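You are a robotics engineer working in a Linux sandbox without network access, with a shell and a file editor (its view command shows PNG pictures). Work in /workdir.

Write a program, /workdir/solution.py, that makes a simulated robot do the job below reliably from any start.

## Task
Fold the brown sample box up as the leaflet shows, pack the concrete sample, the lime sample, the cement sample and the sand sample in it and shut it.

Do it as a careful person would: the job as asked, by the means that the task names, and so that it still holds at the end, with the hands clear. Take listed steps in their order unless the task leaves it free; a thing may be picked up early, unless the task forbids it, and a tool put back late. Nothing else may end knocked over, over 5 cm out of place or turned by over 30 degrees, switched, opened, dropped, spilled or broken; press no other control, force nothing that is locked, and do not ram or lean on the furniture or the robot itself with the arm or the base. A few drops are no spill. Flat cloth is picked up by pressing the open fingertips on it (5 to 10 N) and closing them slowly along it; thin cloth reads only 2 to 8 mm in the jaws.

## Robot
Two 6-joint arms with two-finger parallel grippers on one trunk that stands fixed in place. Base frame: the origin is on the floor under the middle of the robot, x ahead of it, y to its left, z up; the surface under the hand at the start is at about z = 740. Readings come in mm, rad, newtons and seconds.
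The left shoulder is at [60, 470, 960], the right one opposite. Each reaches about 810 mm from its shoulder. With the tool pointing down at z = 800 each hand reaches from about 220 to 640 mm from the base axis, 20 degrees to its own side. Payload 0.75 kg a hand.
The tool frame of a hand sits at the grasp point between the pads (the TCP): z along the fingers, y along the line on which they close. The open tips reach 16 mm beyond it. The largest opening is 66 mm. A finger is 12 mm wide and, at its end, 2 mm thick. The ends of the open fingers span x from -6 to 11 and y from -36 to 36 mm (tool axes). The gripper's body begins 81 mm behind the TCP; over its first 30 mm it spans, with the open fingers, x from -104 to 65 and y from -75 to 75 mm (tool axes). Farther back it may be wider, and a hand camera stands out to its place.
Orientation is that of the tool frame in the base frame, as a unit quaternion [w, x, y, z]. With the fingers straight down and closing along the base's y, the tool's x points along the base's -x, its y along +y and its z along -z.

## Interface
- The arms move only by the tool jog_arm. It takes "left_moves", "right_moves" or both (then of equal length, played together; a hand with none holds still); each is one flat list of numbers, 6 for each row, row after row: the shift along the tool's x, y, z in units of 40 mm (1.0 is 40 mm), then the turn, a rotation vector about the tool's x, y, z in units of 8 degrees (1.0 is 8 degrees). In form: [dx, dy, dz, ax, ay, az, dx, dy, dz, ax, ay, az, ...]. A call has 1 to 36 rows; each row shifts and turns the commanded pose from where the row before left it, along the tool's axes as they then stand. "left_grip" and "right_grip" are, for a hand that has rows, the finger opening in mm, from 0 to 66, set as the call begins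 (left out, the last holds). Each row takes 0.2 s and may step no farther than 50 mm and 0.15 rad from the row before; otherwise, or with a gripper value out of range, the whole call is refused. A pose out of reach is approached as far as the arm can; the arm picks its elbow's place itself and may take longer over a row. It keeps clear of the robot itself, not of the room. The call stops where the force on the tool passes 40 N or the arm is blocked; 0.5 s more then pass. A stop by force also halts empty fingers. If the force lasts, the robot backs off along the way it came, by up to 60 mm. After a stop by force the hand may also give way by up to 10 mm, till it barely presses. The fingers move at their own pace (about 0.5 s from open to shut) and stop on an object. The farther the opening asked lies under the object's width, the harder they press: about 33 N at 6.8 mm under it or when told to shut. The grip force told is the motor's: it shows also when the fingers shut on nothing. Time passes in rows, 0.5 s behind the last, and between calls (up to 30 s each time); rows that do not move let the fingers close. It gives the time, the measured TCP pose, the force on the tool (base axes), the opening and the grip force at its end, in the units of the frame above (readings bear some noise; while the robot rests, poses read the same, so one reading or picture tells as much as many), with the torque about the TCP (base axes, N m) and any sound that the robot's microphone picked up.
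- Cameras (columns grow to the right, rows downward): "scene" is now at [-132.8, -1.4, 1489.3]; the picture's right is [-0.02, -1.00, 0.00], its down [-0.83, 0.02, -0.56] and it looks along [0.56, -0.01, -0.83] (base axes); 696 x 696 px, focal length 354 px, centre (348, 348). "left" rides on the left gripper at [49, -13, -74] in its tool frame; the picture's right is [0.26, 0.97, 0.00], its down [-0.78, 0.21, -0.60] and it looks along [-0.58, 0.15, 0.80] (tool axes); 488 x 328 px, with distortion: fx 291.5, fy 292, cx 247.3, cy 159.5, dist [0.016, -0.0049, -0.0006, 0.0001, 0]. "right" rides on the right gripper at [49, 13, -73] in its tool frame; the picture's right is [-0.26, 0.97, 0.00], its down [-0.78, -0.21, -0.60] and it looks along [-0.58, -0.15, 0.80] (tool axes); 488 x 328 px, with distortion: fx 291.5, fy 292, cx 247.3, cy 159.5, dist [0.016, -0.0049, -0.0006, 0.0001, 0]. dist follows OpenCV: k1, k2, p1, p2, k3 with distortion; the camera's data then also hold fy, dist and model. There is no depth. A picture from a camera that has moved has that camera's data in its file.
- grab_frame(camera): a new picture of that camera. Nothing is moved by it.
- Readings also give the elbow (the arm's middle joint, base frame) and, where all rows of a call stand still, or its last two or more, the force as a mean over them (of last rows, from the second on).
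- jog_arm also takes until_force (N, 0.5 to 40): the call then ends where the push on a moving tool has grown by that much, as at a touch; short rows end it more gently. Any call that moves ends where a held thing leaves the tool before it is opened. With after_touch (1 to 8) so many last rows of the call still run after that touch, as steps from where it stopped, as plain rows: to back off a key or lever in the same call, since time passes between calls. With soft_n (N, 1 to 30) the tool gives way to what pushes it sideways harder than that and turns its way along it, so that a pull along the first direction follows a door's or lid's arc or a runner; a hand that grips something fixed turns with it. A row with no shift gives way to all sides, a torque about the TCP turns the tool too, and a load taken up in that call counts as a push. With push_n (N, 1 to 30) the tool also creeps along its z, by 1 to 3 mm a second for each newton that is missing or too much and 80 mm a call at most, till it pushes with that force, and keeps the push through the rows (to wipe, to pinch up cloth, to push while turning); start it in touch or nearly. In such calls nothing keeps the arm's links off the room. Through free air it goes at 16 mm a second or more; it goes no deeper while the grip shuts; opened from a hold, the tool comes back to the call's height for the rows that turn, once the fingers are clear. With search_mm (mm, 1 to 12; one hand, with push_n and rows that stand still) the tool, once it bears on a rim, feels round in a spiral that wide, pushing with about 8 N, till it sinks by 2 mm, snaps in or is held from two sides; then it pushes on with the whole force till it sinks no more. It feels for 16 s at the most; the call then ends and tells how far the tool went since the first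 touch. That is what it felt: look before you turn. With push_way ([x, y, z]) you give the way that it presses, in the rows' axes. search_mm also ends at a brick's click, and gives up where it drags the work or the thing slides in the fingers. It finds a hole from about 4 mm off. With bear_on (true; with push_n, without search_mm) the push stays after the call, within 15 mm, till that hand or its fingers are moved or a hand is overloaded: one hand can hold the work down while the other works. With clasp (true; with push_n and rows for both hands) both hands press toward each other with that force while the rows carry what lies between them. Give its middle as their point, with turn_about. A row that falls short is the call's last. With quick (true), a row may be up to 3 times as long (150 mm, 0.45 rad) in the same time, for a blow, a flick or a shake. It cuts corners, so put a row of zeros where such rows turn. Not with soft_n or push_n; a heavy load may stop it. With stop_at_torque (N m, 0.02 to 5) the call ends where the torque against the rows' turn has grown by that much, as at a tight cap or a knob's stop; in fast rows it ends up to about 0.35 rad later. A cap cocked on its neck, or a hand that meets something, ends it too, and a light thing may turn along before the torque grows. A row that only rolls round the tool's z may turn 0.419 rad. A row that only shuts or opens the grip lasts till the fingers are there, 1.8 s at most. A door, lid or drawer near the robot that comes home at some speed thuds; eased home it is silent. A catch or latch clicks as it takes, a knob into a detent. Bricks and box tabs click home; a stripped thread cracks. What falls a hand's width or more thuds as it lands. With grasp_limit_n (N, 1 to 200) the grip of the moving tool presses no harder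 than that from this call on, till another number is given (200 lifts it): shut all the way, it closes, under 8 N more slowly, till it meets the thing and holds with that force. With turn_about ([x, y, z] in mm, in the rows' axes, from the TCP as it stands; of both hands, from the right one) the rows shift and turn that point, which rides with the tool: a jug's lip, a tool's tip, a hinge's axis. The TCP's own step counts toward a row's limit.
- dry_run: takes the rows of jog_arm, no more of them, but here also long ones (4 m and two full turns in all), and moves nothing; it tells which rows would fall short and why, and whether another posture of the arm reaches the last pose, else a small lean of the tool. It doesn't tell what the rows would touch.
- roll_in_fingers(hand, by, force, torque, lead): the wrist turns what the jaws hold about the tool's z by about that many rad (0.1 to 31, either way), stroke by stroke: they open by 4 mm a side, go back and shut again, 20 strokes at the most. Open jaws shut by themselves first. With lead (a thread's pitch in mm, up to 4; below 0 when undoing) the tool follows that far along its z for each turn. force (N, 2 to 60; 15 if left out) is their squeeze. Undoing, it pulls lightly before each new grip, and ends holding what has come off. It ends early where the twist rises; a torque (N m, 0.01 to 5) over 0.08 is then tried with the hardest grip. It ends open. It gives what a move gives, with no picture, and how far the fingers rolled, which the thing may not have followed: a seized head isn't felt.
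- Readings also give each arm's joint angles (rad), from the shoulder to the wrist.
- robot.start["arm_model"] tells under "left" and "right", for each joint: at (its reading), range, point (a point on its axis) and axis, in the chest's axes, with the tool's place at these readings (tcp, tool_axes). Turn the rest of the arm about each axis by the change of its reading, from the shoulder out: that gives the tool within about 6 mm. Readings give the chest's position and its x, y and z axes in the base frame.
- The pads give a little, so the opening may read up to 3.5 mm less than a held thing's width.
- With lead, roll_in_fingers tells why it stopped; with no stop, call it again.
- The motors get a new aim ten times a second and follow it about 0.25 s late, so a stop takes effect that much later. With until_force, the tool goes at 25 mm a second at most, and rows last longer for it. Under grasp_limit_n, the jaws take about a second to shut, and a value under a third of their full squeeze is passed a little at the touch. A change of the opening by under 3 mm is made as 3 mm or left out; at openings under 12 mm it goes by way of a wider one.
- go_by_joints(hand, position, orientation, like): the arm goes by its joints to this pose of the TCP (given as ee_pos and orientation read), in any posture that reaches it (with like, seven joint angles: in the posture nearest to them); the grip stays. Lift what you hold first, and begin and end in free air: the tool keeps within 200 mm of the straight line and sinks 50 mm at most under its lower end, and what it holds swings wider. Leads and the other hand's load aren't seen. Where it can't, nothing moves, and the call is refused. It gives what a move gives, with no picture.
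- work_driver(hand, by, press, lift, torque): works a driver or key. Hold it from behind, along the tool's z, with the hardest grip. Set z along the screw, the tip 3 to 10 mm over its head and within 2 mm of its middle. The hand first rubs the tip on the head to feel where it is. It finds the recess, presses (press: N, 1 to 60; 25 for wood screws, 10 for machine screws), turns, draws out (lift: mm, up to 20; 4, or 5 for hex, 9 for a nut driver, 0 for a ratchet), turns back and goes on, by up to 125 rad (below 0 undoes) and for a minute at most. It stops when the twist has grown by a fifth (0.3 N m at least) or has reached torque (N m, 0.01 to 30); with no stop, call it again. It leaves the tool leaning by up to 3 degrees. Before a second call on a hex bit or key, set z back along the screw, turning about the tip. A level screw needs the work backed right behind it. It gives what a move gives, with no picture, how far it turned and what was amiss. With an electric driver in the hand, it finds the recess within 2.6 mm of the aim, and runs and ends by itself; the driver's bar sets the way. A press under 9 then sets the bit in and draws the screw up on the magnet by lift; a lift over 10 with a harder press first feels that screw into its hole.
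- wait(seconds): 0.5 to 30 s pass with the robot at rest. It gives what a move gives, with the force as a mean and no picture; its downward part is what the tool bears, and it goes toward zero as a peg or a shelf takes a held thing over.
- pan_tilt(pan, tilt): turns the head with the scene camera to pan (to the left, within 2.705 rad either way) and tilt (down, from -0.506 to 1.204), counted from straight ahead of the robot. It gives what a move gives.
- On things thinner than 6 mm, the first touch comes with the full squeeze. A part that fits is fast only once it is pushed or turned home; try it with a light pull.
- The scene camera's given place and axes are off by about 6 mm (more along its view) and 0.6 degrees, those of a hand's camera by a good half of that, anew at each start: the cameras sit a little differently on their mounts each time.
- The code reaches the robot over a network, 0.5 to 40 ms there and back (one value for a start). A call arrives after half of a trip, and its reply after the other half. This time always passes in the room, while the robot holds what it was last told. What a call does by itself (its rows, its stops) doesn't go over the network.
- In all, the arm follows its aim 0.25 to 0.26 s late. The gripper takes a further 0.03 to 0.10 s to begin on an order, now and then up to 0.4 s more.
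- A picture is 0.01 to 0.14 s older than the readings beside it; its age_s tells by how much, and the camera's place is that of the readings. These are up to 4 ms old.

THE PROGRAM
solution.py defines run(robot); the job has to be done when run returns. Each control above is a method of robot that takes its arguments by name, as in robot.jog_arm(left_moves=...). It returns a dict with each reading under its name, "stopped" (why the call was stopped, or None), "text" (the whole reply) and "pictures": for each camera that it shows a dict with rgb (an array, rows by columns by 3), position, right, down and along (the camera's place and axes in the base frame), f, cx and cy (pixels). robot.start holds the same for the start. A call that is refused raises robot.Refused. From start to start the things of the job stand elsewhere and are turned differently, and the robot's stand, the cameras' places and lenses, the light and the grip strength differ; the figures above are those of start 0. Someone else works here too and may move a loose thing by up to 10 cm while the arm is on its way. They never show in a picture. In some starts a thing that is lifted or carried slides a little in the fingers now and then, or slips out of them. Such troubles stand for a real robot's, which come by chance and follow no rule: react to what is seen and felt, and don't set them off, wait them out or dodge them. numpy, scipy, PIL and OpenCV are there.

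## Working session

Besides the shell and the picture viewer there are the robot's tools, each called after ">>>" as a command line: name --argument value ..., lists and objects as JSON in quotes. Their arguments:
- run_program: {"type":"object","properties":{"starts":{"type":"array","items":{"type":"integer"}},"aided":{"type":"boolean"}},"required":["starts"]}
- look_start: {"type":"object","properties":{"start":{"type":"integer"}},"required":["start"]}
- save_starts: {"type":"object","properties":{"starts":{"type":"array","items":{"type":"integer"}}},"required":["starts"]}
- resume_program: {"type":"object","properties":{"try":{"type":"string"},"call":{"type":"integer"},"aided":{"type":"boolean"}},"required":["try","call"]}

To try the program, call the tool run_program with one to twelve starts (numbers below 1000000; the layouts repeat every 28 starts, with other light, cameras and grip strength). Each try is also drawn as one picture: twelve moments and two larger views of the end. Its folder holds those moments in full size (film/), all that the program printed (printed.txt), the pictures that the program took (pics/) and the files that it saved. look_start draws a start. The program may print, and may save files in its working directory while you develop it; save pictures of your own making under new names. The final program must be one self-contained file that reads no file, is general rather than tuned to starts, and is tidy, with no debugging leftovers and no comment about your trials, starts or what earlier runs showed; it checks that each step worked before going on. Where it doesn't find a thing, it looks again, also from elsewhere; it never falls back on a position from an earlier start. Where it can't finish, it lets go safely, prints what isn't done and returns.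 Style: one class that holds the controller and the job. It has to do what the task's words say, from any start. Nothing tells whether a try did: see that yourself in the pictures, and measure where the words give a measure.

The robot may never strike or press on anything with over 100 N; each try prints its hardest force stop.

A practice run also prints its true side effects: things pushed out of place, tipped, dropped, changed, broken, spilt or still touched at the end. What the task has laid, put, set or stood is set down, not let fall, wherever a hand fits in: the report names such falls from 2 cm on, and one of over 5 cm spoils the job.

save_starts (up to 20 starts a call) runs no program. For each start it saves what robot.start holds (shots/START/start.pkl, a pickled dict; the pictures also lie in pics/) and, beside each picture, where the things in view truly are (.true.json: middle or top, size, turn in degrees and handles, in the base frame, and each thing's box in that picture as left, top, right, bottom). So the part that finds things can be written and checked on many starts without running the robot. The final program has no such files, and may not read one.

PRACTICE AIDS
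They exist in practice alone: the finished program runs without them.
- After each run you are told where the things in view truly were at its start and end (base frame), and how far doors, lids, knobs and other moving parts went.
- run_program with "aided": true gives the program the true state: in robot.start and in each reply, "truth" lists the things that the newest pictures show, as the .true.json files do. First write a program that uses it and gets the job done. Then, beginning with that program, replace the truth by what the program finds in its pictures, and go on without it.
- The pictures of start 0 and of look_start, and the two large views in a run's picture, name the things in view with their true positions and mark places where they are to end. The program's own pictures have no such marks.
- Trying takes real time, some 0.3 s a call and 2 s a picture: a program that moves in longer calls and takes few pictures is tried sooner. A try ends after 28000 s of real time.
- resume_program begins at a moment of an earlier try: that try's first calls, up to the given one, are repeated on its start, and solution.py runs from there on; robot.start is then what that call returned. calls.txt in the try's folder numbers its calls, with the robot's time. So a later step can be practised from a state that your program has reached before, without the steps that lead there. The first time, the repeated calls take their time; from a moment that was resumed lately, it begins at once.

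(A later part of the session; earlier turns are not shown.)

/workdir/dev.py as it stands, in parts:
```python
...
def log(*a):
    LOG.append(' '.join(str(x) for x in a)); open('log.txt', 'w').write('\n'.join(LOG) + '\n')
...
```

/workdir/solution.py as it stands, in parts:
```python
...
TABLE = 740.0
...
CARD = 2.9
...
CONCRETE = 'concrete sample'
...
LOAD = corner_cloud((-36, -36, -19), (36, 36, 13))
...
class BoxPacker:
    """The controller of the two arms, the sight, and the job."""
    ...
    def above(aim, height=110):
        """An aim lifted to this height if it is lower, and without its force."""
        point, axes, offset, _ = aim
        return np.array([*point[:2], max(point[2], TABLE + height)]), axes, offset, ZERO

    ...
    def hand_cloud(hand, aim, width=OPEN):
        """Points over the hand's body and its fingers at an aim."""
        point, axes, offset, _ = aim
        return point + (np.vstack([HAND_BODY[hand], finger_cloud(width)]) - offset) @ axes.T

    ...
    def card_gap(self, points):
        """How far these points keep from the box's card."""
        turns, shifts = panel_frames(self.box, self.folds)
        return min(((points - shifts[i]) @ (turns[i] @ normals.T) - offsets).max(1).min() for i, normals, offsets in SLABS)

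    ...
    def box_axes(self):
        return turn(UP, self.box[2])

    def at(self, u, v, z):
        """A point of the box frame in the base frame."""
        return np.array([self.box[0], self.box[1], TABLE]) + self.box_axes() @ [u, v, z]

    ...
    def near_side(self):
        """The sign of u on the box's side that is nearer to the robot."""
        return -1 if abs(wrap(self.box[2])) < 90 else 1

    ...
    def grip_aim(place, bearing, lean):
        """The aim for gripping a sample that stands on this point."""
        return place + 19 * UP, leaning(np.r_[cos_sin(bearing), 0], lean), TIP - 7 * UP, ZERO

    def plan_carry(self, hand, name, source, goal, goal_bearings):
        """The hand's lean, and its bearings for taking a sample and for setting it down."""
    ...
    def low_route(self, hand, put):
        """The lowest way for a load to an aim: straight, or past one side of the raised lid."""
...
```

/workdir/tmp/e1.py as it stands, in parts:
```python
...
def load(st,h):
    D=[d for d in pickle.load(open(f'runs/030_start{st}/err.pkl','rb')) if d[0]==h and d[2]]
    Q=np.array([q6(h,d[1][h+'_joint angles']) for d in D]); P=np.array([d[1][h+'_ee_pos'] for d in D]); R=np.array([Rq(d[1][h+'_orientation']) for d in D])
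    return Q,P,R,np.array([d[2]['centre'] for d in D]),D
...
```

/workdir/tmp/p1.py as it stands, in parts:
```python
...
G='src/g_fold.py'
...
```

>>> run_program --starts '[0,1,3,5,10,13,21,23]' --aided true

```text
start 0: the program ran to its end; ended at 1030 s after 663 calls; force stops 0; side effects: none; picture: runs/055_start0/film.png
truly, at the start (base frame, mm): brown sample box middle [389.0, -81.0, 741.0], turned -6.0 degrees; concrete sample middle [363.0, -315.0, 754.0], turned 24.0 degrees; brown sample box inside top [390.0, -79.0, 743.0], turned -6.0 degrees; lime sample middle [431.0, 248.0, 756.0], turned 72.0 degrees; cement sample middle [579.0, -413.0, 756.0], turned -174.0 degrees; sand sample middle [308.0, 218.0, 756.0], turned -118.0 degrees; brown sample box back wall middle [399.0, 12.0, 741.0], turned to -0.0 degrees (shut 90.0, open 0.0); brown sample box lid middle [407.0, 100.0, 741.0], turned to 0.0 degrees (shut 90.0, open 0.0); brown sample box left back ear middle [286.0, 23.0, 741.0], turned to 0.0 degrees (shut 90.0, open 0.0); brown sample box left lid wing middle [305.0, 113.0, 741.0], turned to 0.0 degrees (shut 90.0, open 0.0); brown sample box inner wall middle [375.0, -223.0, 741.0], turned to 0.0 degrees (shut 90.0, open 0.0); brown sample box wall top middle [378.0, -198.0, 741.0], turned to -0.0 degrees (shut 90.0, open 0.0); brown sample box front wall middle [380.0, -174.0, 741.0], turned to -0.0 degrees (shut 90.0, open 0.0); brown sample box left front ear middle [268.0, -164.0, 741.0], turned to -0.0 degrees (shut 90.0, open 0.0); brown sample box left side middle [277.0, -70.0, 741.0], turned to 0.0 degrees (shut 90.0, open 0.0); brown sample box lid flap middle [416.0, 183.0, 741.0], turned to 0.0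 degrees (shut 90.0, open 0.0)
truly, at the end (base frame, mm): brown sample box middle [398.0, -82.0, 742.0], turned 0.0 degrees; concrete sample middle [297.0, -354.0, 754.0], turned 30.0 degrees; brown sample box inside top [398.0, -80.0, 743.0], turned 0.0 degrees; lime sample middle [433.0, 304.0, 756.0], turned 72.0 degrees; cement sample middle [579.0, -413.0, 756.0], turned -174.0 degrees; sand sample middle [312.0, 302.0, 756.0], turned -102.0 degrees; brown sample box lid flap middle [396.0, 183.0, 742.0], turned to 1.4 degrees (shut 90.0, open 0.0); brown sample box wall top middle [398.0, -150.0, 785.0], turned to 88.7 degrees (shut 90.0, open 0.0); brown sample box front wall middle [398.0, -153.0, 763.0], turned to 89.3 degrees (shut 90.0, open 0.0); brown sample box inner wall middle [398.0, -146.0, 764.0], turned to 90.4 degrees (shut 90.0, open 0.0)
truly, parts that move: brown sample box back wall turns from 90 (shut) to 0 (open) degrees: -0 at the start, -0.4 to 0.9 on the way, -0 at the end; brown sample box lid turns from 90 (shut) to 0 (open) degrees: 0 at the start, -0.3 to 0.3 on the way, 0 at the end; brown sample box left back ear turns from 90 (shut) to 0 (open) degrees: 0 at the start, -21.1 to 159.6 on the way, 90.4 at the end; brown sample box left lid wing turns from 90 (shut) to 0 (open) degrees: 0 at the start, 0 to 172 on the way, 95.4 at the end; brown sample box inner wall turns from 90 (shut) to 0 (open) degrees: 0 at the start, 0 to 108.6 on the way, 90.4 at the end; brown sample box wall top turns from 90 (shut) to 0 (open) degrees: -0 at the start, -0 to 98.5 on the way, 88.7 at the end; brown sample box front wall turns from 90 (shut) to 0 (open) degrees: -0 at the start, -0.3 to 91 on the way, 89.3 at the end; brown sample box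 left front ear turns from 90 (shut) to 0 (open) degrees: -0 at the start, -21.1 to 152.9 on the way, 89.5 at the end

start 1: the program ran to its end; ended at 1198 s after 768 calls; force stops 1, the hardest at 40 N; side effects: none; picture: runs/055_start1/film.png
truly, at the start (base frame, mm): brown sample box middle [339.0, 13.0, 741.0], turned -172.0 degrees; concrete sample middle [426.0, -399.0, 754.0], turned -64.0 degrees; brown sample box inside top [339.0, 11.0, 743.0], turned -172.0 degrees; lime sample middle [482.0, 200.0, 756.0], turned 79.0 degrees; cement sample middle [499.0, -310.0, 756.0], turned 121.0 degrees; sand sample middle [489.0, 318.0, 756.0], turned -123.0 degrees; brown sample box front wall middle [326.0, 105.0, 741.0], turned to -0.0 degrees (shut 90.0, open 0.0); brown sample box wall top middle [322.0, 130.0, 741.0], turned to -0.0 degrees (shut 90.0, open 0.0); brown sample box inner wall middle [319.0, 154.0, 741.0], turned to 0.0 degrees (shut 90.0, open 0.0); brown sample box left front ear middle [437.0, 123.0, 741.0], turned to -0.0 degrees (shut 90.0, open 0.0); brown sample box right front ear middle [214.0, 92.0, 741.0], turned to -0.0 degrees (shut 90.0, open 0.0); brown sample box left side middle [451.0, 29.0, 741.0], turned to 0.0 degrees (shut 90.0, open 0.0); brown sample box right side middle [227.0, -3.0, 741.0], turned to 0.0 degrees (shut 90.0, open 0.0); brown sample box right back ear middle [240.0, -95.0, 741.0], turned to 0.0 degrees (shut 90.0, open 0.0); brown sample box right lid wing middle [262.0, -184.0, 741.0], turned to 0.0 degrees (shut 90.0, open 0.0); brown sample box back wall middle [352.0, -79.0, 741.0], turned to -0.0 degrees (shut 90.0, open 0.0)
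truly, at the end (base frame, mm): brown sample box middle [345.0, 343.0, 741.0], turned 169.0 degrees; concrete sample middle [357.0, 56.0, 754.0], turned -3.0 degrees; brown sample box inside top [345.0, 341.0, 743.0], turned 169.0 degrees; lime sample middle [591.0, 394.0, 756.0], turned 125.0 degrees; cement sample middle [499.0, -310.0, 756.0], turned 121.0 degrees; sand sample middle [501.0, 347.0, 756.0], turned -123.0 degrees; brown sample box wall top middle [359.0, 410.0, 784.0], turned to 91.8 degrees (shut 90.0, open 0.0); brown sample box front wall middle [359.0, 413.0, 763.0], turned to 89.3 degrees (shut 90.0, open 0.0); brown sample box inner wall middle [358.0, 406.0, 763.0], turned to 87.3 degrees (shut 90.0, open 0.0); brown sample box right side middle [255.0, 361.0, 763.0], turned to 89.8 degrees (shut 90.0, open 0.0); brown sample box left front ear middle [422.0, 397.0, 763.0], turned to 89.5 degrees (shut 90.0, open 0.0); brown sample box right back ear middle [266.0, 289.0, 763.0], turned to 90.8 degrees (shut 90.0, open 0.0); brown sample box left side middle [435.0, 325.0, 763.0], turned to 89.3 degrees (shut 90.0, open 0.0); brown sample box right lid wing middle [234.0, 222.0, 831.0], turned to 94.9 degrees (shut 90.0, open 0.0); brown sample box back wall middle [328.0, 256.0, 756.0], turned to 40.9 degrees (shut 90.0, open 0.0); brown sample box left back ear middle [398.0, 263.0, 763.0], turned to 90.1 degrees (shut 90.0, open 0.0)
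truly, parts that move: brown sample box front wall turns from 90 (shut) to 0 (open) degrees: -0 at the start, -0.4 to 91.1 on the way, 89.3 at the end; brown sample box wall top turns from 90 (shut) to 0 (open) degrees: -0 at the start, -0 to 98 on the way, 91.8 at the end; brown sample box inner wall turns from 90 (shut) to 0 (open) degrees: 0 at the start, 0 to 103 on the way, 87.3 at the end; brown sample box left front ear turns from 90 (shut) to 0 (open) degrees: -0 at the start, -24.4 to 149.6 on the way, 89.5 at the end; brown sample box right front ear turns from 90 (shut) to 0 (open) degrees: -0 at the start, -28.4 to 150.9 on the way, 89.5 at the end; brown sample box left side turns from 90 (shut) to 0 (open) degrees: 0 at the start, 0 to 144.7 on the way, 89.3 at the end; brown sample box right side turns from 90 (shut) to 0 (open) degrees: 0 at the start, 0 to 146.6 on the way, 89.8 at the end; brown sample box right back ear turns from 90 (shut) to 0 (open) degrees: 0 at the start, -28.3 to 159.4 on the way, 90.8 at the end

start 3: the program ran to its end; ended at 956 s after 583 calls; force stops 0; side effects: none; picture: runs/055_start3/film.png
truly, at the start (base frame, mm): brown sample box middle [410.0, 126.0, 741.0], turned -149.0 degrees; concrete sample middle [289.0, -191.0, 754.0], turned 178.0 degrees; brown sample box inside top [411.0, 124.0, 743.0], turned -149.0 degrees; lime sample middle [366.0, 386.0, 756.0], turned 123.0 degrees; cement sample middle [435.0, -221.0, 756.0], turned 62.0 degrees; sand sample middle [559.0, 485.0, 756.0], turned -28.0 degrees; brown sample box right back ear middle [362.0, -12.0, 741.0], turned to 0.0 degrees (shut 90.0, open 0.0); brown sample box right lid wing middle [418.0, -85.0, 741.0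], turned to 0.0 degrees (shut 90.0, open 0.0); brown sample box right side middle [313.0, 67.0, 741.0], turned to 0.0 degrees (shut 90.0, open 0.0); brown sample box back wall middle [459.0, 46.0, 741.0], turned to -0.0 degrees (shut 90.0, open 0.0); brown sample box lid middle [504.0, -29.0, 741.0], turned to 0.0 degrees (shut 90.0, open 0.0); brown sample box right front ear middle [264.0, 148.0, 741.0], turned to -0.0 degrees (shut 90.0, open 0.0); brown sample box lid flap middle [548.0, -100.0, 741.0], turned to 0.0 degrees (shut 90.0, open 0.0); brown sample box left front ear middle [457.0, 266.0, 741.0], turned to -0.0 degrees (shut 90.0, open 0.0); brown sample box inner wall middle [336.0, 248.0, 741.0], turned to 0.0 degrees (shut 90.0, open 0.0); brown sample box front wall middle [361.0, 205.0, 741.0], turned to -0.0 degrees (shut 90.0, open 0.0)
truly, at the end (base frame, mm): brown sample box middle [372.0, 146.0, 784.0], turned -172.0 degrees; concrete sample middle [352.0, 27.0, 759.0], turned 4.0 degrees; brown sample box inside top [372.0, 143.0, 784.0], turned -172.0 degrees; lime sample middle [368.0, 420.0, 756.0], turned 123.0 degrees; cement sample middle [427.0, -312.0, 756.0], turned 63.0 degrees; sand sample middle [559.0, 485.0, 756.0], turned -28.0 degrees; brown sample box front wall middle [366.0, 190.0, 844.0], turned to 89.3 degrees (shut 90.0, open 0.0); brown sample box wall top middle [368.0, 175.0, 860.0], turned to 91.9 degrees (shut 90.0, open 0.0); brown sample box right side middle [283.0, 121.0, 802.0], turned to 90.6 degrees (shut 90.0, open 0.0); brown sample box left side middle [464.0, 145.0, 802.0], turned to 90.2 degrees (shut 90.0, open 0.0)
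truly, parts that move: brown sample box right back ear turns from 90 (shut) to 0 (open) degrees: 0 at the start, -22.4 to 159.4 on the way, 91.4 at the end; brown sample box right lid wing turns from 90 (shut) to 0 (open) degrees: 0 at the start, 0 to 172 on the way, 95.3 at the end; brown sample box right side turns from 90 (shut) to 0 (open) degrees: 0 at the start, 0 to 144.6 on the way, 90.6 at the end; brown sample box back wall turns from 90 (shut) to 0 (open) degrees: -0 at the start, -0.6 to 90.6 on the way, 36.6 at the end; brown sample box lid turns from 90 (shut) to 0 (open) degrees: 0 at the start, -0.2 to 21.9 on the way, 5.2 at the end; brown sample box right front ear turns from 90 (shut) to 0 (open) degrees: -0 at the start, -22.4 to 154.7 on the way, 89.5 at the end; brown sample box lid flap turns from 90 (shut) to 0 (open) degrees: 0 at the start, 0 to 101.9 on the way, 56 at the end; brown sample box left front ear turns from 90 (shut) to 0 (open) degrees: -0 at the start, -37.5 to 146.3 on the way, 89.5 at the end

start 5: the program ran to its end; ended at 915 s after 588 calls; force stops 0; side effects: none; picture: runs/055_start5/film.png
truly, at the start (base frame, mm): brown sample box middle [423.0, 128.0, 741.0], turned -33.0 degrees; concrete sample middle [335.0, -249.0, 754.0], turned 118.0 degrees; brown sample box inside top [424.0, 129.0, 743.0], turned -33.0 degrees; lime sample middle [375.0, 376.0, 756.0], turned 17.0 degrees; cement sample middle [535.0, -200.0, 756.0], turned 91.0 degrees; sand sample middle [521.0, 431.0, 756.0], turned 110.0 degrees; brown sample box inner wall middle [345.0, 8.0, 741.0], turned to 0.0 degrees (shut 90.0, open 0.0); brown sample box wall top middle [359.0, 29.0, 741.0], turned to -0.0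 degrees (shut 90.0, open 0.0); brown sample box left back ear middle [378.0, 267.0, 741.0], turned to 0.0 degrees (shut 90.0, open 0.0); brown sample box front wall middle [372.0, 50.0, 741.0], turned to -0.0 degrees (shut 90.0, open 0.0); brown sample box left side middle [328.0, 189.0, 741.0], turned to 0.0 degrees (shut 90.0, open 0.0); brown sample box right front ear middle [466.0, -13.0, 741.0], turned to -0.0 degrees (shut 90.0, open 0.0); brown sample box left lid wing middle [436.0, 339.0, 741.0], turned to 0.0 degrees (shut 90.0, open 0.0); brown sample box back wall middle [474.0, 206.0, 741.0], turned to -0.0 degrees (shut 90.0, open 0.0); brown sample box left front ear middle [276.0, 109.0, 741.0], turned to -0.0 degrees (shut 90.0, open 0.0); brown sample box lid middle [521.0, 280.0, 741.0], turned to 0.0 degrees (shut 90.0, open 0.0)
truly, at the end (base frame, mm): brown sample box middle [402.0, -65.0, 742.0], turned -2.0 degrees; concrete sample middle [314.0, -414.0, 754.0], turned 15.0 degrees; brown sample box inside top [402.0, -63.0, 743.0], turned -2.0 degrees; lime sample middle [367.0, 423.0, 756.0], turned 17.0 degrees; cement sample middle [539.0, -352.0, 756.0], turned 76.0 degrees; sand sample middle [528.0, 466.0, 756.0], turned 65.0 degrees; brown sample box lid flap middle [413.0, 200.0, 742.0], turned to 0.6 degrees (shut 90.0, open 0.0); brown sample box left lid wing middle [319.0, 123.0, 757.0], turned to 74.5 degrees (shut 90.0, open 0.0); brown sample box wall top middle [400.0, -133.0, 785.0], turned to 89.0 degrees (shut 90.0, open 0.0)
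truly, parts that move: brown sample box inner wall turns from 90 (shut) to 0 (open) degrees: 0 at the start, 0 to 109.4 on the way, 90.1 at the end; brown sample box wall top turns from 90 (shut) to 0 (open) degrees: -0 at the start, -0 to 98.9 on the way, 89 at the end; brown sample box left back ear turns from 90 (shut) to 0 (open) degrees: 0 at the start, -14.2 to 75 on the way, 34.8 at the end; brown sample box front wall turns from 90 (shut) to 0 (open) degrees: -0 at the start, -0.4 to 91.1 on the way, 89.3 at the end; brown sample box left side turns from 90 (shut) to 0 (open) degrees: 0 at the start, 0 to 141.2 on the way, 89 at the end; brown sample box right front ear turns from 90 (shut) to 0 (open) degrees: -0 at the start, -28 to 146.6 on the way, 89.5 at the end; brown sample box left lid wing turns from 90 (shut) to 0 (open) degrees: 0 at the start, 0 to 172 on the way, 74.5 at the end; brown sample box back wall turns from 90 (shut) to 0 (open) degrees: -0 at the start, -0.5 to 0.7 on the way, -0 at the end

start 10: the program ran to its end; ended at 1045 s after 670 calls; force stops 2, the hardest at 40 N; side effects: none; picture: runs/055_start10/film.png
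truly, at the start (base frame, mm): brown sample box middle [484.0, 172.0, 741.0], turned -180.0 degrees; concrete sample middle [530.0, -211.0, 754.0], turned 83.0 degrees; brown sample box inside top [484.0, 170.0, 743.0], turned -180.0 degrees; lime sample middle [413.0, 432.0, 756.0], turned 112.0 degrees; cement sample middle [611.0, -129.0, 756.0], turned 55.0 degrees; sand sample middle [585.0, 422.0, 756.0], turned -130.0 degrees; brown sample box right lid wing middle [382.0, -13.0, 741.0], turned to 0.0 degrees (shut 90.0, open 0.0); brown sample box lid flap middle [486.0, -93.0, 741.0], turned to 0.0 degrees (shut 90.0, open 0.0); brown sample box lid middle [485.0, -10.0, 741.0], turned to 0.0 degrees (shut 90.0, open 0.0); brown sample box right back ear middle [372.0, 78.0, 741.0], turned to 0.0 degrees (shut 90.0, open 0.0); brown sample box inner wall middle [483.0, 314.0, 741.0], turned to 0.0 degrees (shut 90.0, open 0.0); brown sample box wall top middle [483.0, 290.0, 741.0], turned to -0.0 degrees (shut 90.0, open 0.0); brown sample box front wall middle [483.0, 265.0, 741.0], turned to -0.0 degrees (shut 90.0, open 0.0); brown sample box right front ear middle [370.0, 266.0, 741.0], turned to -0.0 degrees (shut 90.0, open 0.0); brown sample box back wall middle [485.0, 78.0, 741.0], turned to -0.0 degrees (shut 90.0, open 0.0); brown sample box left front ear middle [596.0, 268.0, 741.0], turned to -0.0 degrees (shut 90.0, open 0.0)
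truly, at the end (base frame, mm): brown sample box middle [322.0, 338.0, 741.0], turned 178.0 degrees; concrete sample middle [355.0, 42.0, 754.0], turned -1.0 degrees; brown sample box inside top [321.0, 336.0, 743.0], turned 178.0 degrees; lime sample middle [413.0, 432.0, 756.0], turned 112.0 degrees; cement sample middle [587.0, -360.0, 756.0], turned 56.0 degrees; sand sample middle [585.0, 422.0, 756.0], turned -130.0 degrees; brown sample box wall top middle [324.0, 407.0, 784.0], turned to 90.8 degrees (shut 90.0, open 0.0); brown sample box front wall middle [324.0, 410.0, 763.0], turned to 89.3 degrees (shut 90.0, open 0.0); brown sample box inner wall middle [324.0, 403.0, 763.0], turned to 88.2 degrees (shut 90.0, open 0.0); brown sample box left front ear middle [388.0, 404.0, 763.0], turned to 89.5 degrees (shut 90.0, open 0.0); brown sample box right side middle [230.0, 341.0, 763.0], turned to 90.2 degrees (shut 90.0, open 0.0); brown sample box left side middle [413.0, 335.0, 763.0], turned to 89.9 degrees (shut 90.0, open 0.0); brown sample box right back ear middle [252.0, 272.0, 763.0], turned to 89.5 degrees (shut 90.0, open 0.0); brown sample box left back ear middle [386.0, 267.0, 763.0], turned to 89.3 degrees (shut 90.0, open 0.0); brown sample box back wall middle [319.0, 250.0, 755.0], turned to 38.9 degrees (shut 90.0, open 0.0); brown sample box right lid wing middle [231.0, 202.0, 831.0], turned to 95.7 degrees (shut 90.0, open 0.0)
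truly, parts that move: brown sample box right lid wing turns from 90 (shut) to 0 (open) degrees: 0 at the start, 0 to 172 on the way, 95.7 at the end; brown sample box lid flap turns from 90 (shut) to 0 (open) degrees: 0 at the start, 0 to 114.2 on the way, 61.8 at the end; brown sample box lid turns from 90 (shut) to 0 (open) degrees: 0 at the start, -0.4 to 25.5 on the way, 9.3 at the end; brown sample box right back ear turns from 90 (shut) to 0 (open) degrees: 0 at the start, -32.8 to 159 on the way, 89.5 at the end; brown sample box inner wall turns from 90 (shut) to 0 (open) degrees: 0 at the start, 0 to 100.8 on the way, 88.2 at the end; brown sample box wall top turns from 90 (shut) to 0 (open) degrees: -0 at the start, -0 to 97.6 on the way, 90.8 at the end; brown sample box front wall turns from 90 (shut) to 0 (open) degrees: -0 at the start, -0.3 to 91 on the way, 89.3 at the end; brown sample box right front ear turns from 90 (shut) to 0 (open) degrees: -0 at the start, -32.8 to 149.9 on the way, 89.5 at the end

start 13: the program ran to its end; ended at 555 s after 315 calls; force stops 2, the hardest at 41 N; side effects: none; picture: runs/055_start13/film.png
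truly, at the start (base frame, mm): brown sample box middle [459.0, 122.0, 741.0], turned -180.0 degrees; concrete sample middle [624.0, -381.0, 754.0], turned 55.0 degrees; brown sample box inside top [459.0, 120.0, 743.0], turned -180.0 degrees; lime sample middle [532.0, 450.0, 756.0], turned 155.0 degrees; cement sample middle [445.0, -344.0, 756.0], turned -9.0 degrees; sand sample middle [581.0, 326.0, 756.0], turned 11.0 degrees; brown sample box right lid wing middle [356.0, -62.0, 741.0], turned to 0.0 degrees (shut 90.0, open 0.0); brown sample box lid flap middle [459.0, -143.0, 741.0], turned to 0.0 degrees (shut 90.0, open 0.0); brown sample box lid middle [459.0, -59.0, 741.0], turned to 0.0 degrees (shut 90.0, open 0.0); brown sample box right back ear middle [346.0, 29.0, 741.0], turned to 0.0 degrees (shut 90.0, open 0.0); brown sample box right front ear middle [346.0, 217.0, 741.0], turned to -0.0 degrees (shut 90.0, open 0.0); brown sample box right side middle [346.0, 122.0, 741.0], turned to 0.0 degrees (shut 90.0, open 0.0); brown sample box front wall middle [459.0, 215.0, 741.0], turned to -0.0 degrees (shut 90.0, open 0.0); brown sample box wall top middle [459.0, 240.0, 741.0], turned to -0.0 degrees (shut 90.0, open 0.0); brown sample box back wall middle [459.0, 29.0, 741.0], turned to -0.0 degrees (shut 90.0, open 0.0); brown sample box inner wall middle [459.0, 265.0, 741.0], turned to 0.0 degrees (shut 90.0, open 0.0)
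truly, at the end (base frame, mm): brown sample box middle [416.0, 64.0, 742.0], turned 177.0 degrees; concrete sample middle [624.0, -381.0, 754.0], turned 55.0 degrees; brown sample box inside top [416.0, 63.0, 743.0], turned 177.0 degrees; lime sample middle [532.0, 450.0, 756.0], turned 155.0 degrees; cement sample middle [445.0, -344.0, 756.0], turned -9.0 degrees; sand sample middle [581.0, 326.0, 756.0], turned 11.0 degrees; brown sample box lid flap middle [402.0, -200.0, 742.0], turned to 0.1 degrees (shut 90.0, open 0.0); brown sample box inner wall middle [424.0, 206.0, 748.0], turned to -0.9 degrees (shut 90.0, open 0.0); brown sample box wall top middle [422.0, 182.0, 742.0], turned to 13.5 degrees (shut 90.0, open 0.0); brown sample box right front ear middle [350.0, 138.0, 769.0], turned to 85.4 degrees (shut 90.0, open 0.0); brown sample box front wall middle [421.0, 158.0, 742.0], turned to -0.0 degrees (shut 90.0, open 0.0)
truly, parts that move: brown sample box right lid wing turns from 90 (shut) to 0 (open) degrees: 0 at the start, 0 to 0.2 on the way, 0.1 at the end; brown sample box lid flap turns from 90 (shut) to 0 (open) degrees: 0 at the start, 0 to 0.1 on the way, 0.1 at the end; brown sample box lid turns from 90 (shut) to 0 (open) degrees: 0 at the start, -0.2 to 0.5 on the way, -0.1 at the end; brown sample box right back ear turns from 90 (shut) to 0 (open) degrees: 0 at the start, -9.2 to 163 on the way, 92.6 at the end; brown sample box right front ear turns from 90 (shut) to 0 (open) degrees: -0 at the start, -9.3 to 149.8 on the way, 85.4 at the end; brown sample box right side turns from 90 (shut) to 0 (open) degrees: 0 at the start, 0 to 139.3 on the way, 76.5 at the end; brown sample box front wall turns from 90 (shut) to 0 (open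) degrees: -0 at the start, -0.1 to 0.3 on the way, -0 at the end; brown sample box wall top turns from 90 (shut) to 0 (open) degrees: -0 at the start, -0 to 49 on the way, 13.5 at the end

start 21: the program ran to its end; ended at 1280 s after 838 calls; force stops 1, the hardest at 40 N; side effects: none; picture: runs/055_start21/film.png
truly, at the start (base frame, mm): brown sample box middle [486.0, -38.0, 741.0], turned 5.0 degrees; concrete sample middle [332.0, -233.0, 754.0], turned 55.0 degrees; brown sample box inside top [486.0, -36.0, 743.0], turned 5.0 degrees; lime sample middle [437.0, 333.0, 756.0], turned 59.0 degrees; cement sample middle [469.0, -311.0, 756.0], turned -119.0 degrees; sand sample middle [445.0, 489.0, 756.0], turned 105.0 degrees; brown sample box left front ear middle [382.0, -142.0, 741.0], turned to -0.0 degrees (shut 90.0, open 0.0); brown sample box left side middle [373.0, -47.0, 741.0], turned to 0.0 degrees (shut 90.0, open 0.0); brown sample box left lid wing middle [367.0, 137.0, 741.0], turned to 0.0 degrees (shut 90.0, open 0.0); brown sample box lid flap middle [463.0, 226.0, 741.0], turned to 0.0 degrees (shut 90.0, open 0.0); brown sample box lid middle [470.0, 143.0, 741.0], turned to 0.0 degrees (shut 90.0, open 0.0); brown sample box left back ear middle [366.0, 45.0, 741.0], turned to 0.0 degrees (shut 90.0, open 0.0); brown sample box front wall middle [494.0, -130.0, 741.0], turned to -0.0 degrees (shut 90.0, open 0.0); brown sample box wall top middle [496.0, -155.0, 741.0], turned to -0.0 degrees (shut 90.0, open 0.0); brown sample box inner wall middle [499.0, -180.0, 741.0], turned to 0.0 degrees (shut 90.0, open 0.0); brown sample box back wall middle [478.0, 55.0, 741.0], turned to -0.0 degrees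 (shut 90.0, open 0.0)
truly, at the end (base frame, mm): brown sample box middle [366.0, -253.0, 741.0], turned 1.0 degrees; concrete sample middle [331.0, -269.0, 757.0], turned 0.0 degrees; brown sample box inside top [366.0, -251.0, 743.0], turned 1.0 degrees; lime sample middle [361.0, -40.0, 756.0], turned -15.0 degrees; cement sample middle [529.0, -348.0, 756.0], turned -120.0 degrees; sand sample middle [445.0, 489.0, 756.0], turned 105.0 degrees; brown sample box wall top middle [367.0, -322.0, 785.0], turned to 86.4 degrees (shut 90.0, open 0.0); brown sample box front wall middle [367.0, -325.0, 763.0], turned to 89.3 degrees (shut 90.0, open 0.0); brown sample box inner wall middle [367.0, -318.0, 764.0], turned to 92.6 degrees (shut 90.0, open 0.0); brown sample box left side middle [274.0, -254.0, 763.0], turned to 89.0 degrees (shut 90.0, open 0.0); brown sample box right side middle [458.0, -252.0, 763.0], turned to 88.9 degrees (shut 90.0, open 0.0); brown sample box left back ear middle [298.0, -186.0, 763.0], turned to 91.3 degrees (shut 90.0, open 0.0); brown sample box right back ear middle [433.0, -184.0, 763.0], turned to 90.0 degrees (shut 90.0, open 0.0); brown sample box back wall middle [365.0, -165.0, 755.0], turned to 40.0 degrees (shut 90.0, open 0.0); brown sample box left lid wing middle [279.0, -112.0, 830.0], turned to 94.4 degrees (shut 90.0, open 0.0); brown sample box lid middle [365.0, -102.0, 817.0], turned to 5.5 degrees (shut 90.0, open 0.0)
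truly, parts that move: brown sample box left front ear turns from 90 (shut) to 0 (open) degrees: -0 at the start, -19 to 153.4 on the way, 89.5 at the end; brown sample box left side turns from 90 (shut) to 0 (open) degrees: 0 at the start, 0 to 142.7 on the way, 89 at the end; brown sample box left lid wing turns from 90 (shut) to 0 (open) degrees: 0 at the start, 0 to 172 on the way, 94.4 at the end; brown sample box lid flap turns from 90 (shut) to 0 (open) degrees: 0 at the start, 0 to 96.9 on the way, 52.4 at the end; brown sample box lid turns from 90 (shut) to 0 (open) degrees: 0 at the start, -0.3 to 18 on the way, 5.5 at the end; brown sample box left back ear turns from 90 (shut) to 0 (open) degrees: 0 at the start, -18.9 to 160.6 on the way, 91.3 at the end; brown sample box front wall turns from 90 (shut) to 0 (open) degrees: -0 at the start, -0.4 to 91.3 on the way, 89.3 at the end; brown sample box wall top turns from 90 (shut) to 0 (open) degrees: -0 at the start, -0 to 98.5 on the way, 86.4 at the end

start 23: the program ran to its end; ended at 999 s after 631 calls; force stops 0; side effects: none; picture: runs/055_start23/film.png
truly, at the start (base frame, mm): brown sample box middle [472.0, 155.0, 741.0], turned -178.0 degrees; concrete sample middle [392.0, -210.0, 754.0], turned 92.0 degrees; brown sample box inside top [472.0, 153.0, 743.0], turned -178.0 degrees; lime sample middle [337.0, 407.0, 756.0], turned -136.0 degrees; cement sample middle [638.0, -105.0, 756.0], turned -81.0 degrees; sand sample middle [481.0, 453.0, 756.0], turned -165.0 degrees; brown sample box right front ear middle [355.0, 246.0, 741.0], turned to -0.0 degrees (shut 90.0, open 0.0); brown sample box inner wall middle [466.0, 297.0, 741.0], turned to 0.0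 degrees (shut 90.0, open 0.0); brown sample box wall top middle [467.0, 273.0, 741.0], turned to -0.0 degrees (shut 90.0, open 0.0); brown sample box front wall middle [468.0, 248.0, 741.0], turned to -0.0 degrees (shut 90.0, open 0.0); brown sample box right lid wing middle [377.0, -33.0, 741.0], turned to 0.0 degrees (shut 90.0, open 0.0); brown sample box right back ear middle [363.0, 58.0, 741.0], turned to 0.0 degrees (shut 90.0, open 0.0); brown sample box right side middle [359.0, 150.0, 741.0], turned to 0.0 degrees (shut 90.0, open 0.0); brown sample box lid middle [480.0, -26.0, 741.0], turned to 0.0 degrees (shut 90.0, open 0.0); brown sample box lid flap middle [483.0, -110.0, 741.0], turned to 0.0 degrees (shut 90.0, open 0.0); brown sample box left front ear middle [581.0, 255.0, 741.0], turned to -0.0 degrees (shut 90.0, open 0.0)
truly, at the end (base frame, mm): brown sample box middle [404.0, 83.0, 742.0], turned 179.0 degrees; concrete sample middle [389.0, -306.0, 754.0], turned 31.0 degrees; brown sample box inside top [404.0, 82.0, 743.0], turned 179.0 degrees; lime sample middle [337.0, 407.0, 756.0], turned -136.0 degrees; cement sample middle [568.0, -305.0, 756.0], turned -87.0 degrees; sand sample middle [481.0, 453.0, 756.0], turned -165.0 degrees; brown sample box lid flap middle [400.0, -177.0, 753.0], turned to 42.5 degrees (shut 90.0, open 0.0); brown sample box wall top middle [404.0, 152.0, 785.0], turned to 89.6 degrees (shut 90.0, open 0.0); brown sample box right front ear middle [340.0, 153.0, 763.0], turned to 89.5 degrees (shut 90.0, open 0.0); brown sample box front wall middle [404.0, 155.0, 763.0], turned to 89.3 degrees (shut 90.0, open 0.0); brown sample box inner wall middle [404.0, 148.0, 763.0], turned to 89.4 degrees (shut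 90.0, open 0.0); brown sample box left front ear middle [469.0, 151.0, 763.0], turned to 89.5 degrees (shut 90.0, open 0.0)
truly, parts that move: brown sample box right front ear turns from 90 (shut) to 0 (open) degrees: -0 at the start, -24.6 to 151.4 on the way, 89.5 at the end; brown sample box inner wall turns from 90 (shut) to 0 (open) degrees: 0 at the start, 0 to 108.7 on the way, 89.4 at the end; brown sample box wall top turns from 90 (shut) to 0 (open) degrees: -0 at the start, -0 to 98.2 on the way, 89.6 at the end; brown sample box front wall turns from 90 (shut) to 0 (open) degrees: -0 at the start, -0.4 to 91 on the way, 89.3 at the end; brown sample box right lid wing turns from 90 (shut) to 0 (open) degrees: 0 at the start, 0 to 172 on the way, 95.1 at the end; brown sample box right back ear turns from 90 (shut) to 0 (open) degrees: 0 at the start, -24.6 to 160.2 on the way, 90.7 at the end; brown sample box right side turns from 90 (shut) to 0 (open) degrees: 0 at the start, 0 to 144.8 on the way, 89.4 at the end; brown sample box lid turns from 90 (shut) to 0 (open) degrees: 0 at the start, -0.3 to 0.3 on the way, 0 at the end
```

```bash
cd /workdir; cat > tr.sh <<'EOF'
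#!/bin/bash
# tr.sh RUN: troubles per start
cd /workdir; for d in runs/$1_start*; do echo "## $d: $(grep '=== stage' $d/log.txt | tail -1)"; awk '/=== stage/{s=$3} /TROUBLE/{print s": "$0}' $d/log.txt | sed "s/TROUBLE //; s/RuntimeError//; s/ (the readings.*//; s/; the commanded.*//; s/ < /</g" | cut -c1-170; done
EOF
chmod +x tr.sh; ./tr.sh 055
```

```text
## runs/055_start0: === stage 9 after call 540
5: roll_front<fold_front ('stopped in row 1 (right hand): the held thing left the tool
7: check_folds<fold_wing ('the card has sprung back too far')
9: check_folds<fold_flap ('the card has sprung back too far')
9: check_folds<fold_flap ('the card has sprung back too far')
9: check_folds<fold_flap ('the card has sprung back too far')
## runs/055_start1: === stage 11 after call 739
1: carry<set_aside<clear_space<bring_box<fold_side ('stopped in row 3 (left hand): the held thing left the tool
1: carry<set_aside<clear_space<bring_box<fold_side ('the lime sample is not in the fingers')
7: check_folds<fold_wing ('the card has sprung back too far')
9: check_folds<fold_flap ('the card has sprung back too far')
9: lift_edge<<genexpr><raise_panel<fold_flap ('stopped in row 8 (right hand): the force on the tool passed its limit at 40 N
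11: locate_box<pack ('the box is not where it can be made out')
11: plan_carry<carry<pack ('the concrete sample is out of reach')
11: plan_carry<carry<pack ('the concrete sample is out of reach')
## runs/055_start10: === stage 11 after call 646
1: carry<set_aside<clear_space<bring_box<fold_side ('the concrete sample is not in the fingers')
7: check_folds<fold_wing ('the card has sprung back too far')
9: lift_edge<<genexpr><raise_panel<fold_flap ('stopped in row 5 (right hand): the force on the tool passed its limit at 40 N
9: lift_edge<<genexpr><raise_panel<fold_flap ('stopped in row 9 (right hand): the force on the tool passed its limit at 40 N
11: locate_box<pack ('the box is not where it can be made out')
## runs/055_start13: === stage 5 after call 225
5: fold_front ('the finger slips off the edge of the card')
5: lift_edge<<genexpr><raise_panel<fold_front ('stopped in row 2 (left hand): the force on the tool passed its limit at 41 N
5: lift_edge<<genexpr><raise_panel<fold_front ('stopped in row 4 (left hand): the force on the tool passed its limit at 40 N
## runs/055_start21: === stage 11 after call 790
2: command_for<lift_edge<<genexpr><raise_panel<fold_side ('the right hand cannot reach [567. -49. 739.]')
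5: fold_front ('the inner wall has sprung out')
5: fold_front ('the inner wall has sprung out')
9: check_folds<fold_flap ('the card has sprung back too far')
9: lift_edge<<genexpr><raise_panel<fold_flap ('stopped in row 9 (right hand): the force on the tool passed its limit at 40 N
11: locate_box<pack ('the box is not where it can be made out')
11: locate_box<pack ('the box is not where it can be made out')
## runs/055_start23: === stage 9 after call 478
1: carry<set_aside<clear_space<bring_box<fold_side ('stopped in row 6 (right hand): the held thing left the tool
4: check_folds<fold_ears<<lambda> ('the card has sprung back too far')
9: check_folds<fold_flap ('the card has sprung back too far')
9: check_folds<fold_flap ('the card has sprung back too far')
9: check_folds<fold_flap ('the card has sprung back too far')
## runs/055_start3: === stage 11 after call 559
11: locate_box<pack ('the box is not where it can be made out')
## runs/055_start5: === stage 7 after call 405
7: check_folds<fold_wing ('the card has sprung back too far')
7: check_folds<fold_wing ('the card has sprung back too far')
7: check_folds<fold_wing ('the card has sprung back too far')
```

```bash
cd /workdir && cat > st.sh <<'EOF'
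#!/bin/bash
# st.sh RUN START STAGE: that stage's log
cd /workdir; sed 's/  */ /g' runs/$1_start$2/log.txt | awk -v k=$3 '/=== stage/{p=($3==k)} p' | sed 's/; the commanded.*//; s/ (the readings.*//' | cut -c1-${W:-150}
EOF
chmod +x st.sh; for s in 1 3 10 21; do ./st.sh 055 $s 11 | head -$([ $s = 21 ] && echo 30 || echo 17); done
```

```text
=== stage 11 after call 739
track ['scene'] 0.86 [ 399.1 80.8 -180.9] 
[1164] carry r(-9,428,75)e(3,2,-5) 
[1167] carry r(-26,466,46)e(4,0,-5) 
[1170] carry r(-37,478,20)e(-1,0,1) 
[1172] carry r(-39,478,20)e(-4,-1,1)w39 
[1173] carry r(-37,479,61)e(-1,1,-1)w39 
[1182] carry r(40,32,61)e(3,5,-13)w39 box(344,331,168.0,t29) bw=39 
settle box(344,336,169.0,t24) 
settle box(345,343,169.0,t0) bw=41 
[1185] carry r(37,29,38)e(0,2,2)w39 
[1188] carry r(37,27,21)e(0,0,-1)w39F(3,7,3) 
[1189] carry r(37,26,22)e(0,-1,0)w49F(4,11,2) 
[1190] carry r(38,29,73)e(1,2,-7)w49 
track ['scene'] 0.05 [ 402.1 71.3 -182. ] 
track ['scene'] 0.05 [ 400.2 227.5 -225.2] 
TROUBLE locate_box < pack RuntimeError('the box is not where it can be made out')
=== stage 11 after call 559
track ['scene'] 0.99 [ 393.7 62.2 -177.1] 
[923] carry r(125,362,100)e(2,2,-5) 
[925] carry r(107,359,50)e(2,3,-3) 
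[928] carry r(116,361,19)e(2,2,0) 
[930] carry r(117,361,18)e(3,2,-1)w39 
[931] carry r(116,362,61)e(2,2,-1)w39 
[939] carry r(41,32,67)e(4,5,-13)w39 box(370,158,-172.0,t14) bw=38 
settle box(370,159,-172.0,t9) 
settle box(370,160,-172.0,t6) 
[942] carry r(35,29,39)e(-2,2,3)w39 box(371,150,-172.0,t30) 
settle box(372,145,-172.0,t38) 
[945] carry r(38,28,23)e(1,1,1)w39F(5,8,6) box(373,140,-172.0,t43) lid=5 
[946] carry r(40,28,17)e(3,1,-5)w49F(2,5,2) box(372,146,-172.0,t37) bw=37 
[948] carry r(38,26,76)e(1,-1,-4)w49 
track ['scene'] 0.22 [ 387.6 60.7 -179.7] 
track ['scene'] 0.28 [ 394.2 117.1 -196.9] 
=== stage 11 after call 646
track ['scene'] 0.98 [ 395.6 67.9 -179.9] 
[1015] carry r(-66,394,79)e(1,9,-8) 
[1017] carry r(-103,378,46)e(3,6,-7) 
[1020] carry r(-116,370,19)e(-1,1,0) 
[1023] carry r(-118,372,19)e(-3,2,0)w39 
[1024] carry r(-116,371,59)e(-1,2,-3)w39 
[1031] carry r(36,37,61)e(-1,10,-13)w39 box(332,300,175.0,t12) fl=62 bw=39 
settle box(332,301,175.0,t9) 
settle box(332,302,175.0,t7) 
[1034] carry r(37,28,35)e(0,1,-1)w39 box(326,322,177.0,t21) 
settle box(325,324,178.0,t20) 
settle box(325,323,178.0,t23) 
[1036] carry r(39,30,21)e(2,3,-1)w39F(1,1,4) box(323,326,178.0,t26) 
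[1038] carry r(39,31,20)e(2,4,-2)w49F(0,0,3) box(320,331,179.0,t26) 
[1039] carry r(39,30,74)e(2,3,-6)w49 box(322,338,178.0,t0) 
track ['scene'] 0.00 [ 395.6 67.9 -179.9] 
=== stage 11 after call 790
track ['scene'] 0.98 [398.9 -73.9 0.8] 
[1219] carry r(-119,-343,95)e(-3,-2,-4) 
[1221] carry r(-88,-336,50)e(-4,-2,-4) 
[1224] carry r(-87,-336,18)e(-2,-2,-1) 
[1226] carry r(-86,-336,17)e(-1,-2,-2)w39 
[1227] carry r(-86,-336,62)e(-1,-2,0)w39 
[1232] carry r(-40,-27,70)e(-3,-6,-10)w39 
[1235] carry r(-38,-20,38)e(-1,1,2)w39 
[1238] carry r(-37,-22,21)e(0,-1,-1)w39F(1,1,2) 
[1239] carry r(-36,-22,21)e(1,-1,-1)w49F(1,2,1) 
[1241] carry r(-37,-23,77)e(0,-2,-3)w49 
track ['scene'] 0.99 [399.2 -74. 1.1] 
[1249] carry l(-5,423,82)e(-4,2,-5) 
[1251] carry l(36,410,46)e(-5,2,-6) 
[1254] carry l(52,405,20)e(1,0,1) 
[1256] carry l(53,404,19)e(3,-1,0)w46 
[1257] carry l(50,405,61)e(0,0,-1)w46 
[1264] carry l(-39,37,60)e(-2,4,-14)w46 box(367,-210,2.0,t0) lid=7 bw=54 
settle box(367,-211,2.0,t0) 
[1267] carry l(-35,33,42)e(2,0,6)w46 box(367,-227,1.0,t0) bw=49 fl=55 
settle box(367,-235,1.0,t0) bw=46 
settle box(367,-236,1.0,t0) fl=52 
[1270] carry l(-36,32,24)e(1,-1,2)w46F(-1,2,3) box(366,-252,0.0,t0) lid=6 bw=41 
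[1272] carry l(-36,33,22)e(1,0,0)w56F(3,-2,3) box(366,-253,1.0,t0) 
[1273] carry l(-38,34,75)e(-1,1,-5)w56 
track ['scene'] 0.10 [402.7 -77.2 0.6] BE-=91 
track ['scene'] 0.27 [ 394.6 -215.2 46.6] 
TROUBLE locate_box < pack RuntimeError('the box is not where it can be made out')
track ['scene'] 0.26 [ 395. -214.6 46.7] 
```

View /workdir/runs/055_start3/film.png

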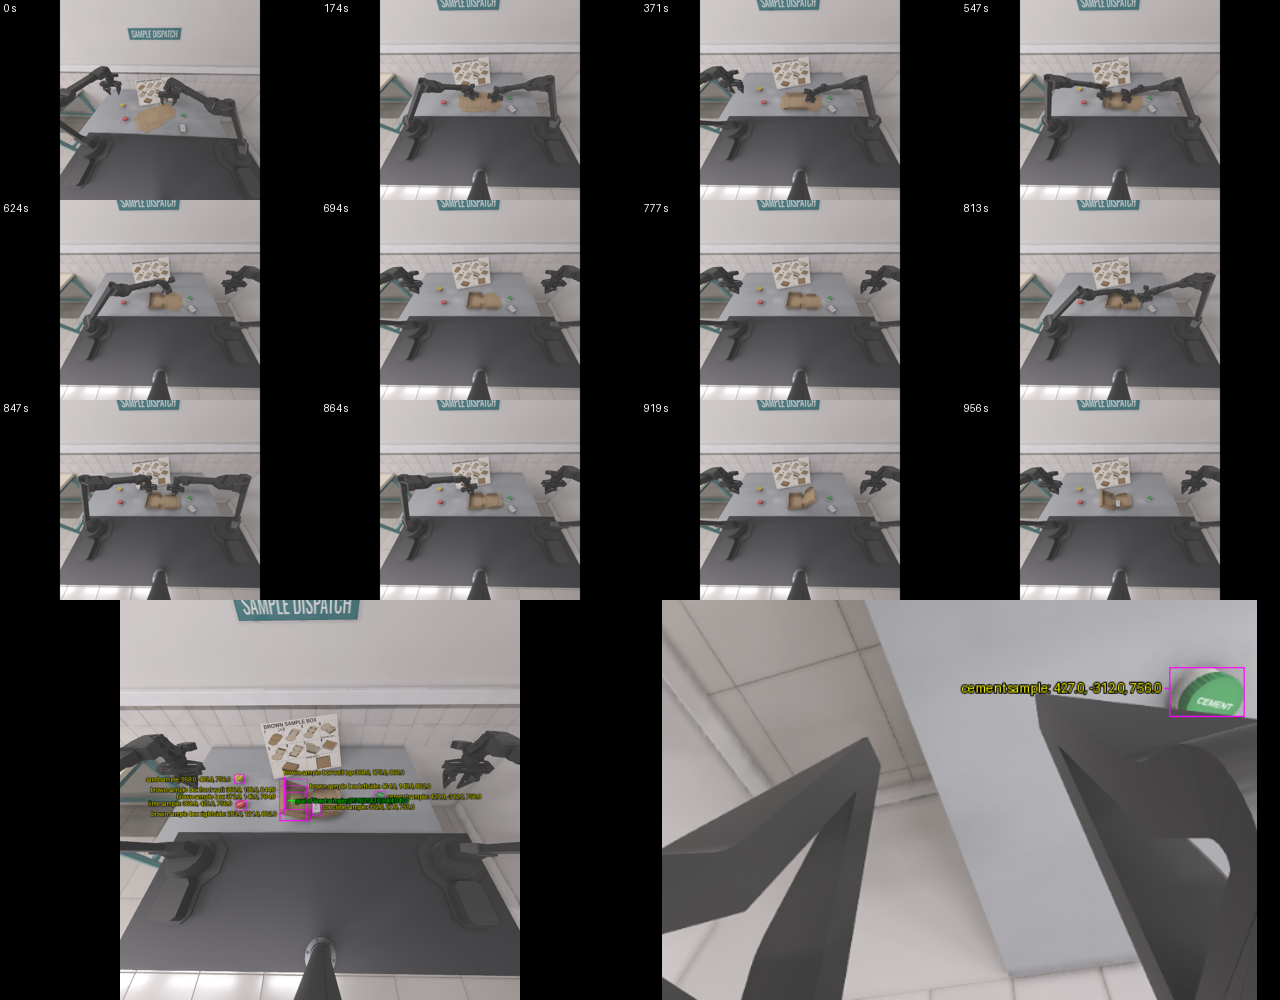

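```bash
cd /workdir && cat tmp/load.py; cat > tmp/route.py <<'EOF'
import sys,pickle,os
os.chdir('/workdir/tmp'); G={}; exec(open('/workdir/solution.py').read(),G); globals().update({k:v for k,v in G.items() if not k.startswith('__')})
S=pickle.load(open(f'/workdir/runs/{sys.argv[1]}/states.pkl','rb')); s=BoxPacker.__new__(BoxPacker); s.__dict__.update(pickle.loads(S[11][1]))
print(s.box,{k:round(v) for k,v in s.folds.items()})
name=sys.argv[2]+' sample'; hand=s.lid_hand; place=s.samples[name]; goal=s.at(37*s.near_side(),27,CARD)
lean,b,gb=s.plan_carry(hand,name,np.r_[place[:2],TABLE],goal,s.box[2]+np.arange(0,360,180 if name==CONCRETE else 15)); print(lean,b,gb)
take,put=s.grip_aim(np.r_[place[:2],TABLE],b,lean),s.grip_aim(goal,gb,lean)
s.aimed[hand]=s.above(take,62); s.in_hand=hand
for a in s.low_route(hand,put):
    c=s.hand_cloud(hand,a,40); print((s.box_axes().T@(a[0]-s.at(0,0,0))).round(), 'cam dir',(s.box_axes().T@a[1][:,0]).round(1),'gap',round(s.card_gap(c)),round(s.card_gap(a[0]+LOAD)))
EOF
python3 tmp/route.py 055_start3 concrete;python3 tmp/route.py 055_start21 lime
```

```text
import sys,pickle,json,time,glob; sys.path.insert(0,'/workdir')
exec(''.join(open(f).read() for f in sorted(glob.glob('/workdir/src/[a-y]_*.py'))))
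np.set_printoptions(precision=2,suppress=True,linewidth=200)
class Fake:
    def __init__(s,n): s.start=pickle.load(open(f'/workdir/shots/{n}/start.pkl','rb'))
def truth(n):
    T={}
    for f in glob.glob(f'/workdir/shots/{n}/pics/*.true.json'):
        t=json.load(open(f)); t=t if isinstance(t,list) else t['things']; T.update({x['name']:x for x in t})
    return T
[ 393.9   62.1 -177.1] {('side', 1): 87, ('side', -1): 88, ('front ear', 1): 90, ('front ear', -1): 88, ('back ear', 1): 90, ('back ear', -1): 90, 'front wall': 90, 'wall top': 90, 'inner wall': 90, ('wing', 1): 105, ('wing', -1): 101, 'flap': 55, 'back wall': 35, 'lid': 16}
-16 208.0 2.881607970957674
[117. 357.  62.] cam dir [0.9 0.4 0.3] gap 55 105
[107. 347.  62.] cam dir [0.8 0.5 0.3] gap 50 97
[ 98. 336.  62.] cam dir [0.8 0.6 0.2] gap 35 87
[ 89. 325.  62.] cam dir [0.7 0.7 0.2] gap 23 81
[ 81. 313.  98.] cam dir [0.6 0.8 0.2] gap 22 68
[ 74. 301.  98.] cam dir [0.5 0.8 0.2] gap 12 60
[ 66. 289.  98.] cam dir [0.4 0.9 0.2] gap 10 50
[ 60. 277.  98.] cam dir [0.3 0.9 0.2] gap 15 40
[ 54. 264.  92.] cam dir [0.2 1.  0.2] gap 14 35
[ 48. 251. 158.] cam dir [0.1 1.  0.1] gap 41 21
[ 43. 237. 200.] cam dir [0.  1.  0.1] gap 51 22
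[ 38. 224. 200.] cam dir [-0.1  1.   0.1] gap 40 14
[ 34. 210. 200.] cam dir [-0.2  1.   0.1] gap 28 15
[ 31. 196. 200.] cam dir [-0.3  0.9  0.1] gap 24 15
[ 28. 182. 200.] cam dir [-0.4  0.9  0.1] gap 24 16
[ 26. 168. 200.] cam dir [-0.5  0.9  0.1] gap 28 14
[ 24. 154. 200.] cam dir [-0.6  0.8  0.1] gap 31 14
[ 23. 140. 200.] cam dir [-0.7  0.7  0.2] gap 35 18
[ 23. 125. 194.] cam dir [-0.7  0.7  0.2] gap 32 16
[ 23. 111. 146.] cam dir [-0.8  0.6  0.2] gap 25 14
[ 24.  97. 122.] cam dir [-0.8  0.5  0.2] gap 27 12
[ 25.  83. 110.] cam dir [-0.9  0.4  0.2] gap 28 11
[ 27.  69. 110.] cam dir [-0.9  0.3  0.2] gap 35 11
[ 30.  55. 110.] cam dir [-0.9  0.2  0.2] gap 45 21
[33. 41. 80.] cam dir [-1.   0.1  0.3] gap 34 15
[37. 27. 80.] cam dir [-1.   0.   0.3] gap 33 16
[399.1 -73.8   0.9] {('side', -1): 105, ('side', 1): 86, ('front ear', 1): 85, ('front ear', -1): 90, ('back ear', 1): 92, ('back ear', -1): 90, 'front wall': 90, 'wall top': 90, 'inner wall': 90, ('wing', -1): 105, ('wing', 1): 101, 'flap': 53, 'back wall': 39, 'lid': 10}
16 165 75.90812277678303
[ 47. 407.  63.] cam dir [-0.9  0.3 -0.3] gap 90 143
[ 55. 386.  63.] cam dir [-0.9  0.3 -0.3] gap 82 135
[ 62. 365.  63.] cam dir [-0.9  0.4 -0.3] gap 75 114
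[ 67. 343.  63.] cam dir [-0.8  0.5 -0.3] gap 65 97
[ 70. 320.  64.] cam dir [-0.8  0.6 -0.3] gap 52 77
[ 72. 297.  64.] cam dir [-0.7  0.6 -0.2] gap 42 68
[ 72. 273.  76.] cam dir [-0.7  0.7 -0.2] gap 31 51
[ 71. 249. 196.] cam dir [-0.6  0.8 -0.2] gap 48 30
[ 67. 225. 196.] cam dir [-0.5  0.8 -0.2] gap 27 11
[ 62. 201. 196.] cam dir [-0.5  0.9 -0.2] gap 20 11
[ 56. 178. 196.] cam dir [-0.4  0.9 -0.2] gap 22 11
[ 47. 154. 195.] cam dir [-0.3  0.9 -0.2] gap 27 11
[ 37. 131. 195.] cam dir [-0.2  0.9 -0.2] gap 36 16
[ 26. 109. 171.] cam dir [-0.1  1.  -0.2] gap 40 17
[ 12.  87. 117.] cam dir [-0.   1.  -0.2] gap 15 26
[-3. 66. 93.] cam dir [ 0.1  1.  -0.3] gap 23 29
[-19.  46.  74.] cam dir [ 0.2  1.  -0.3] gap 31 19
[-37.  27.  74.] cam dir [ 0.2  0.9 -0.3] gap 27 12
```

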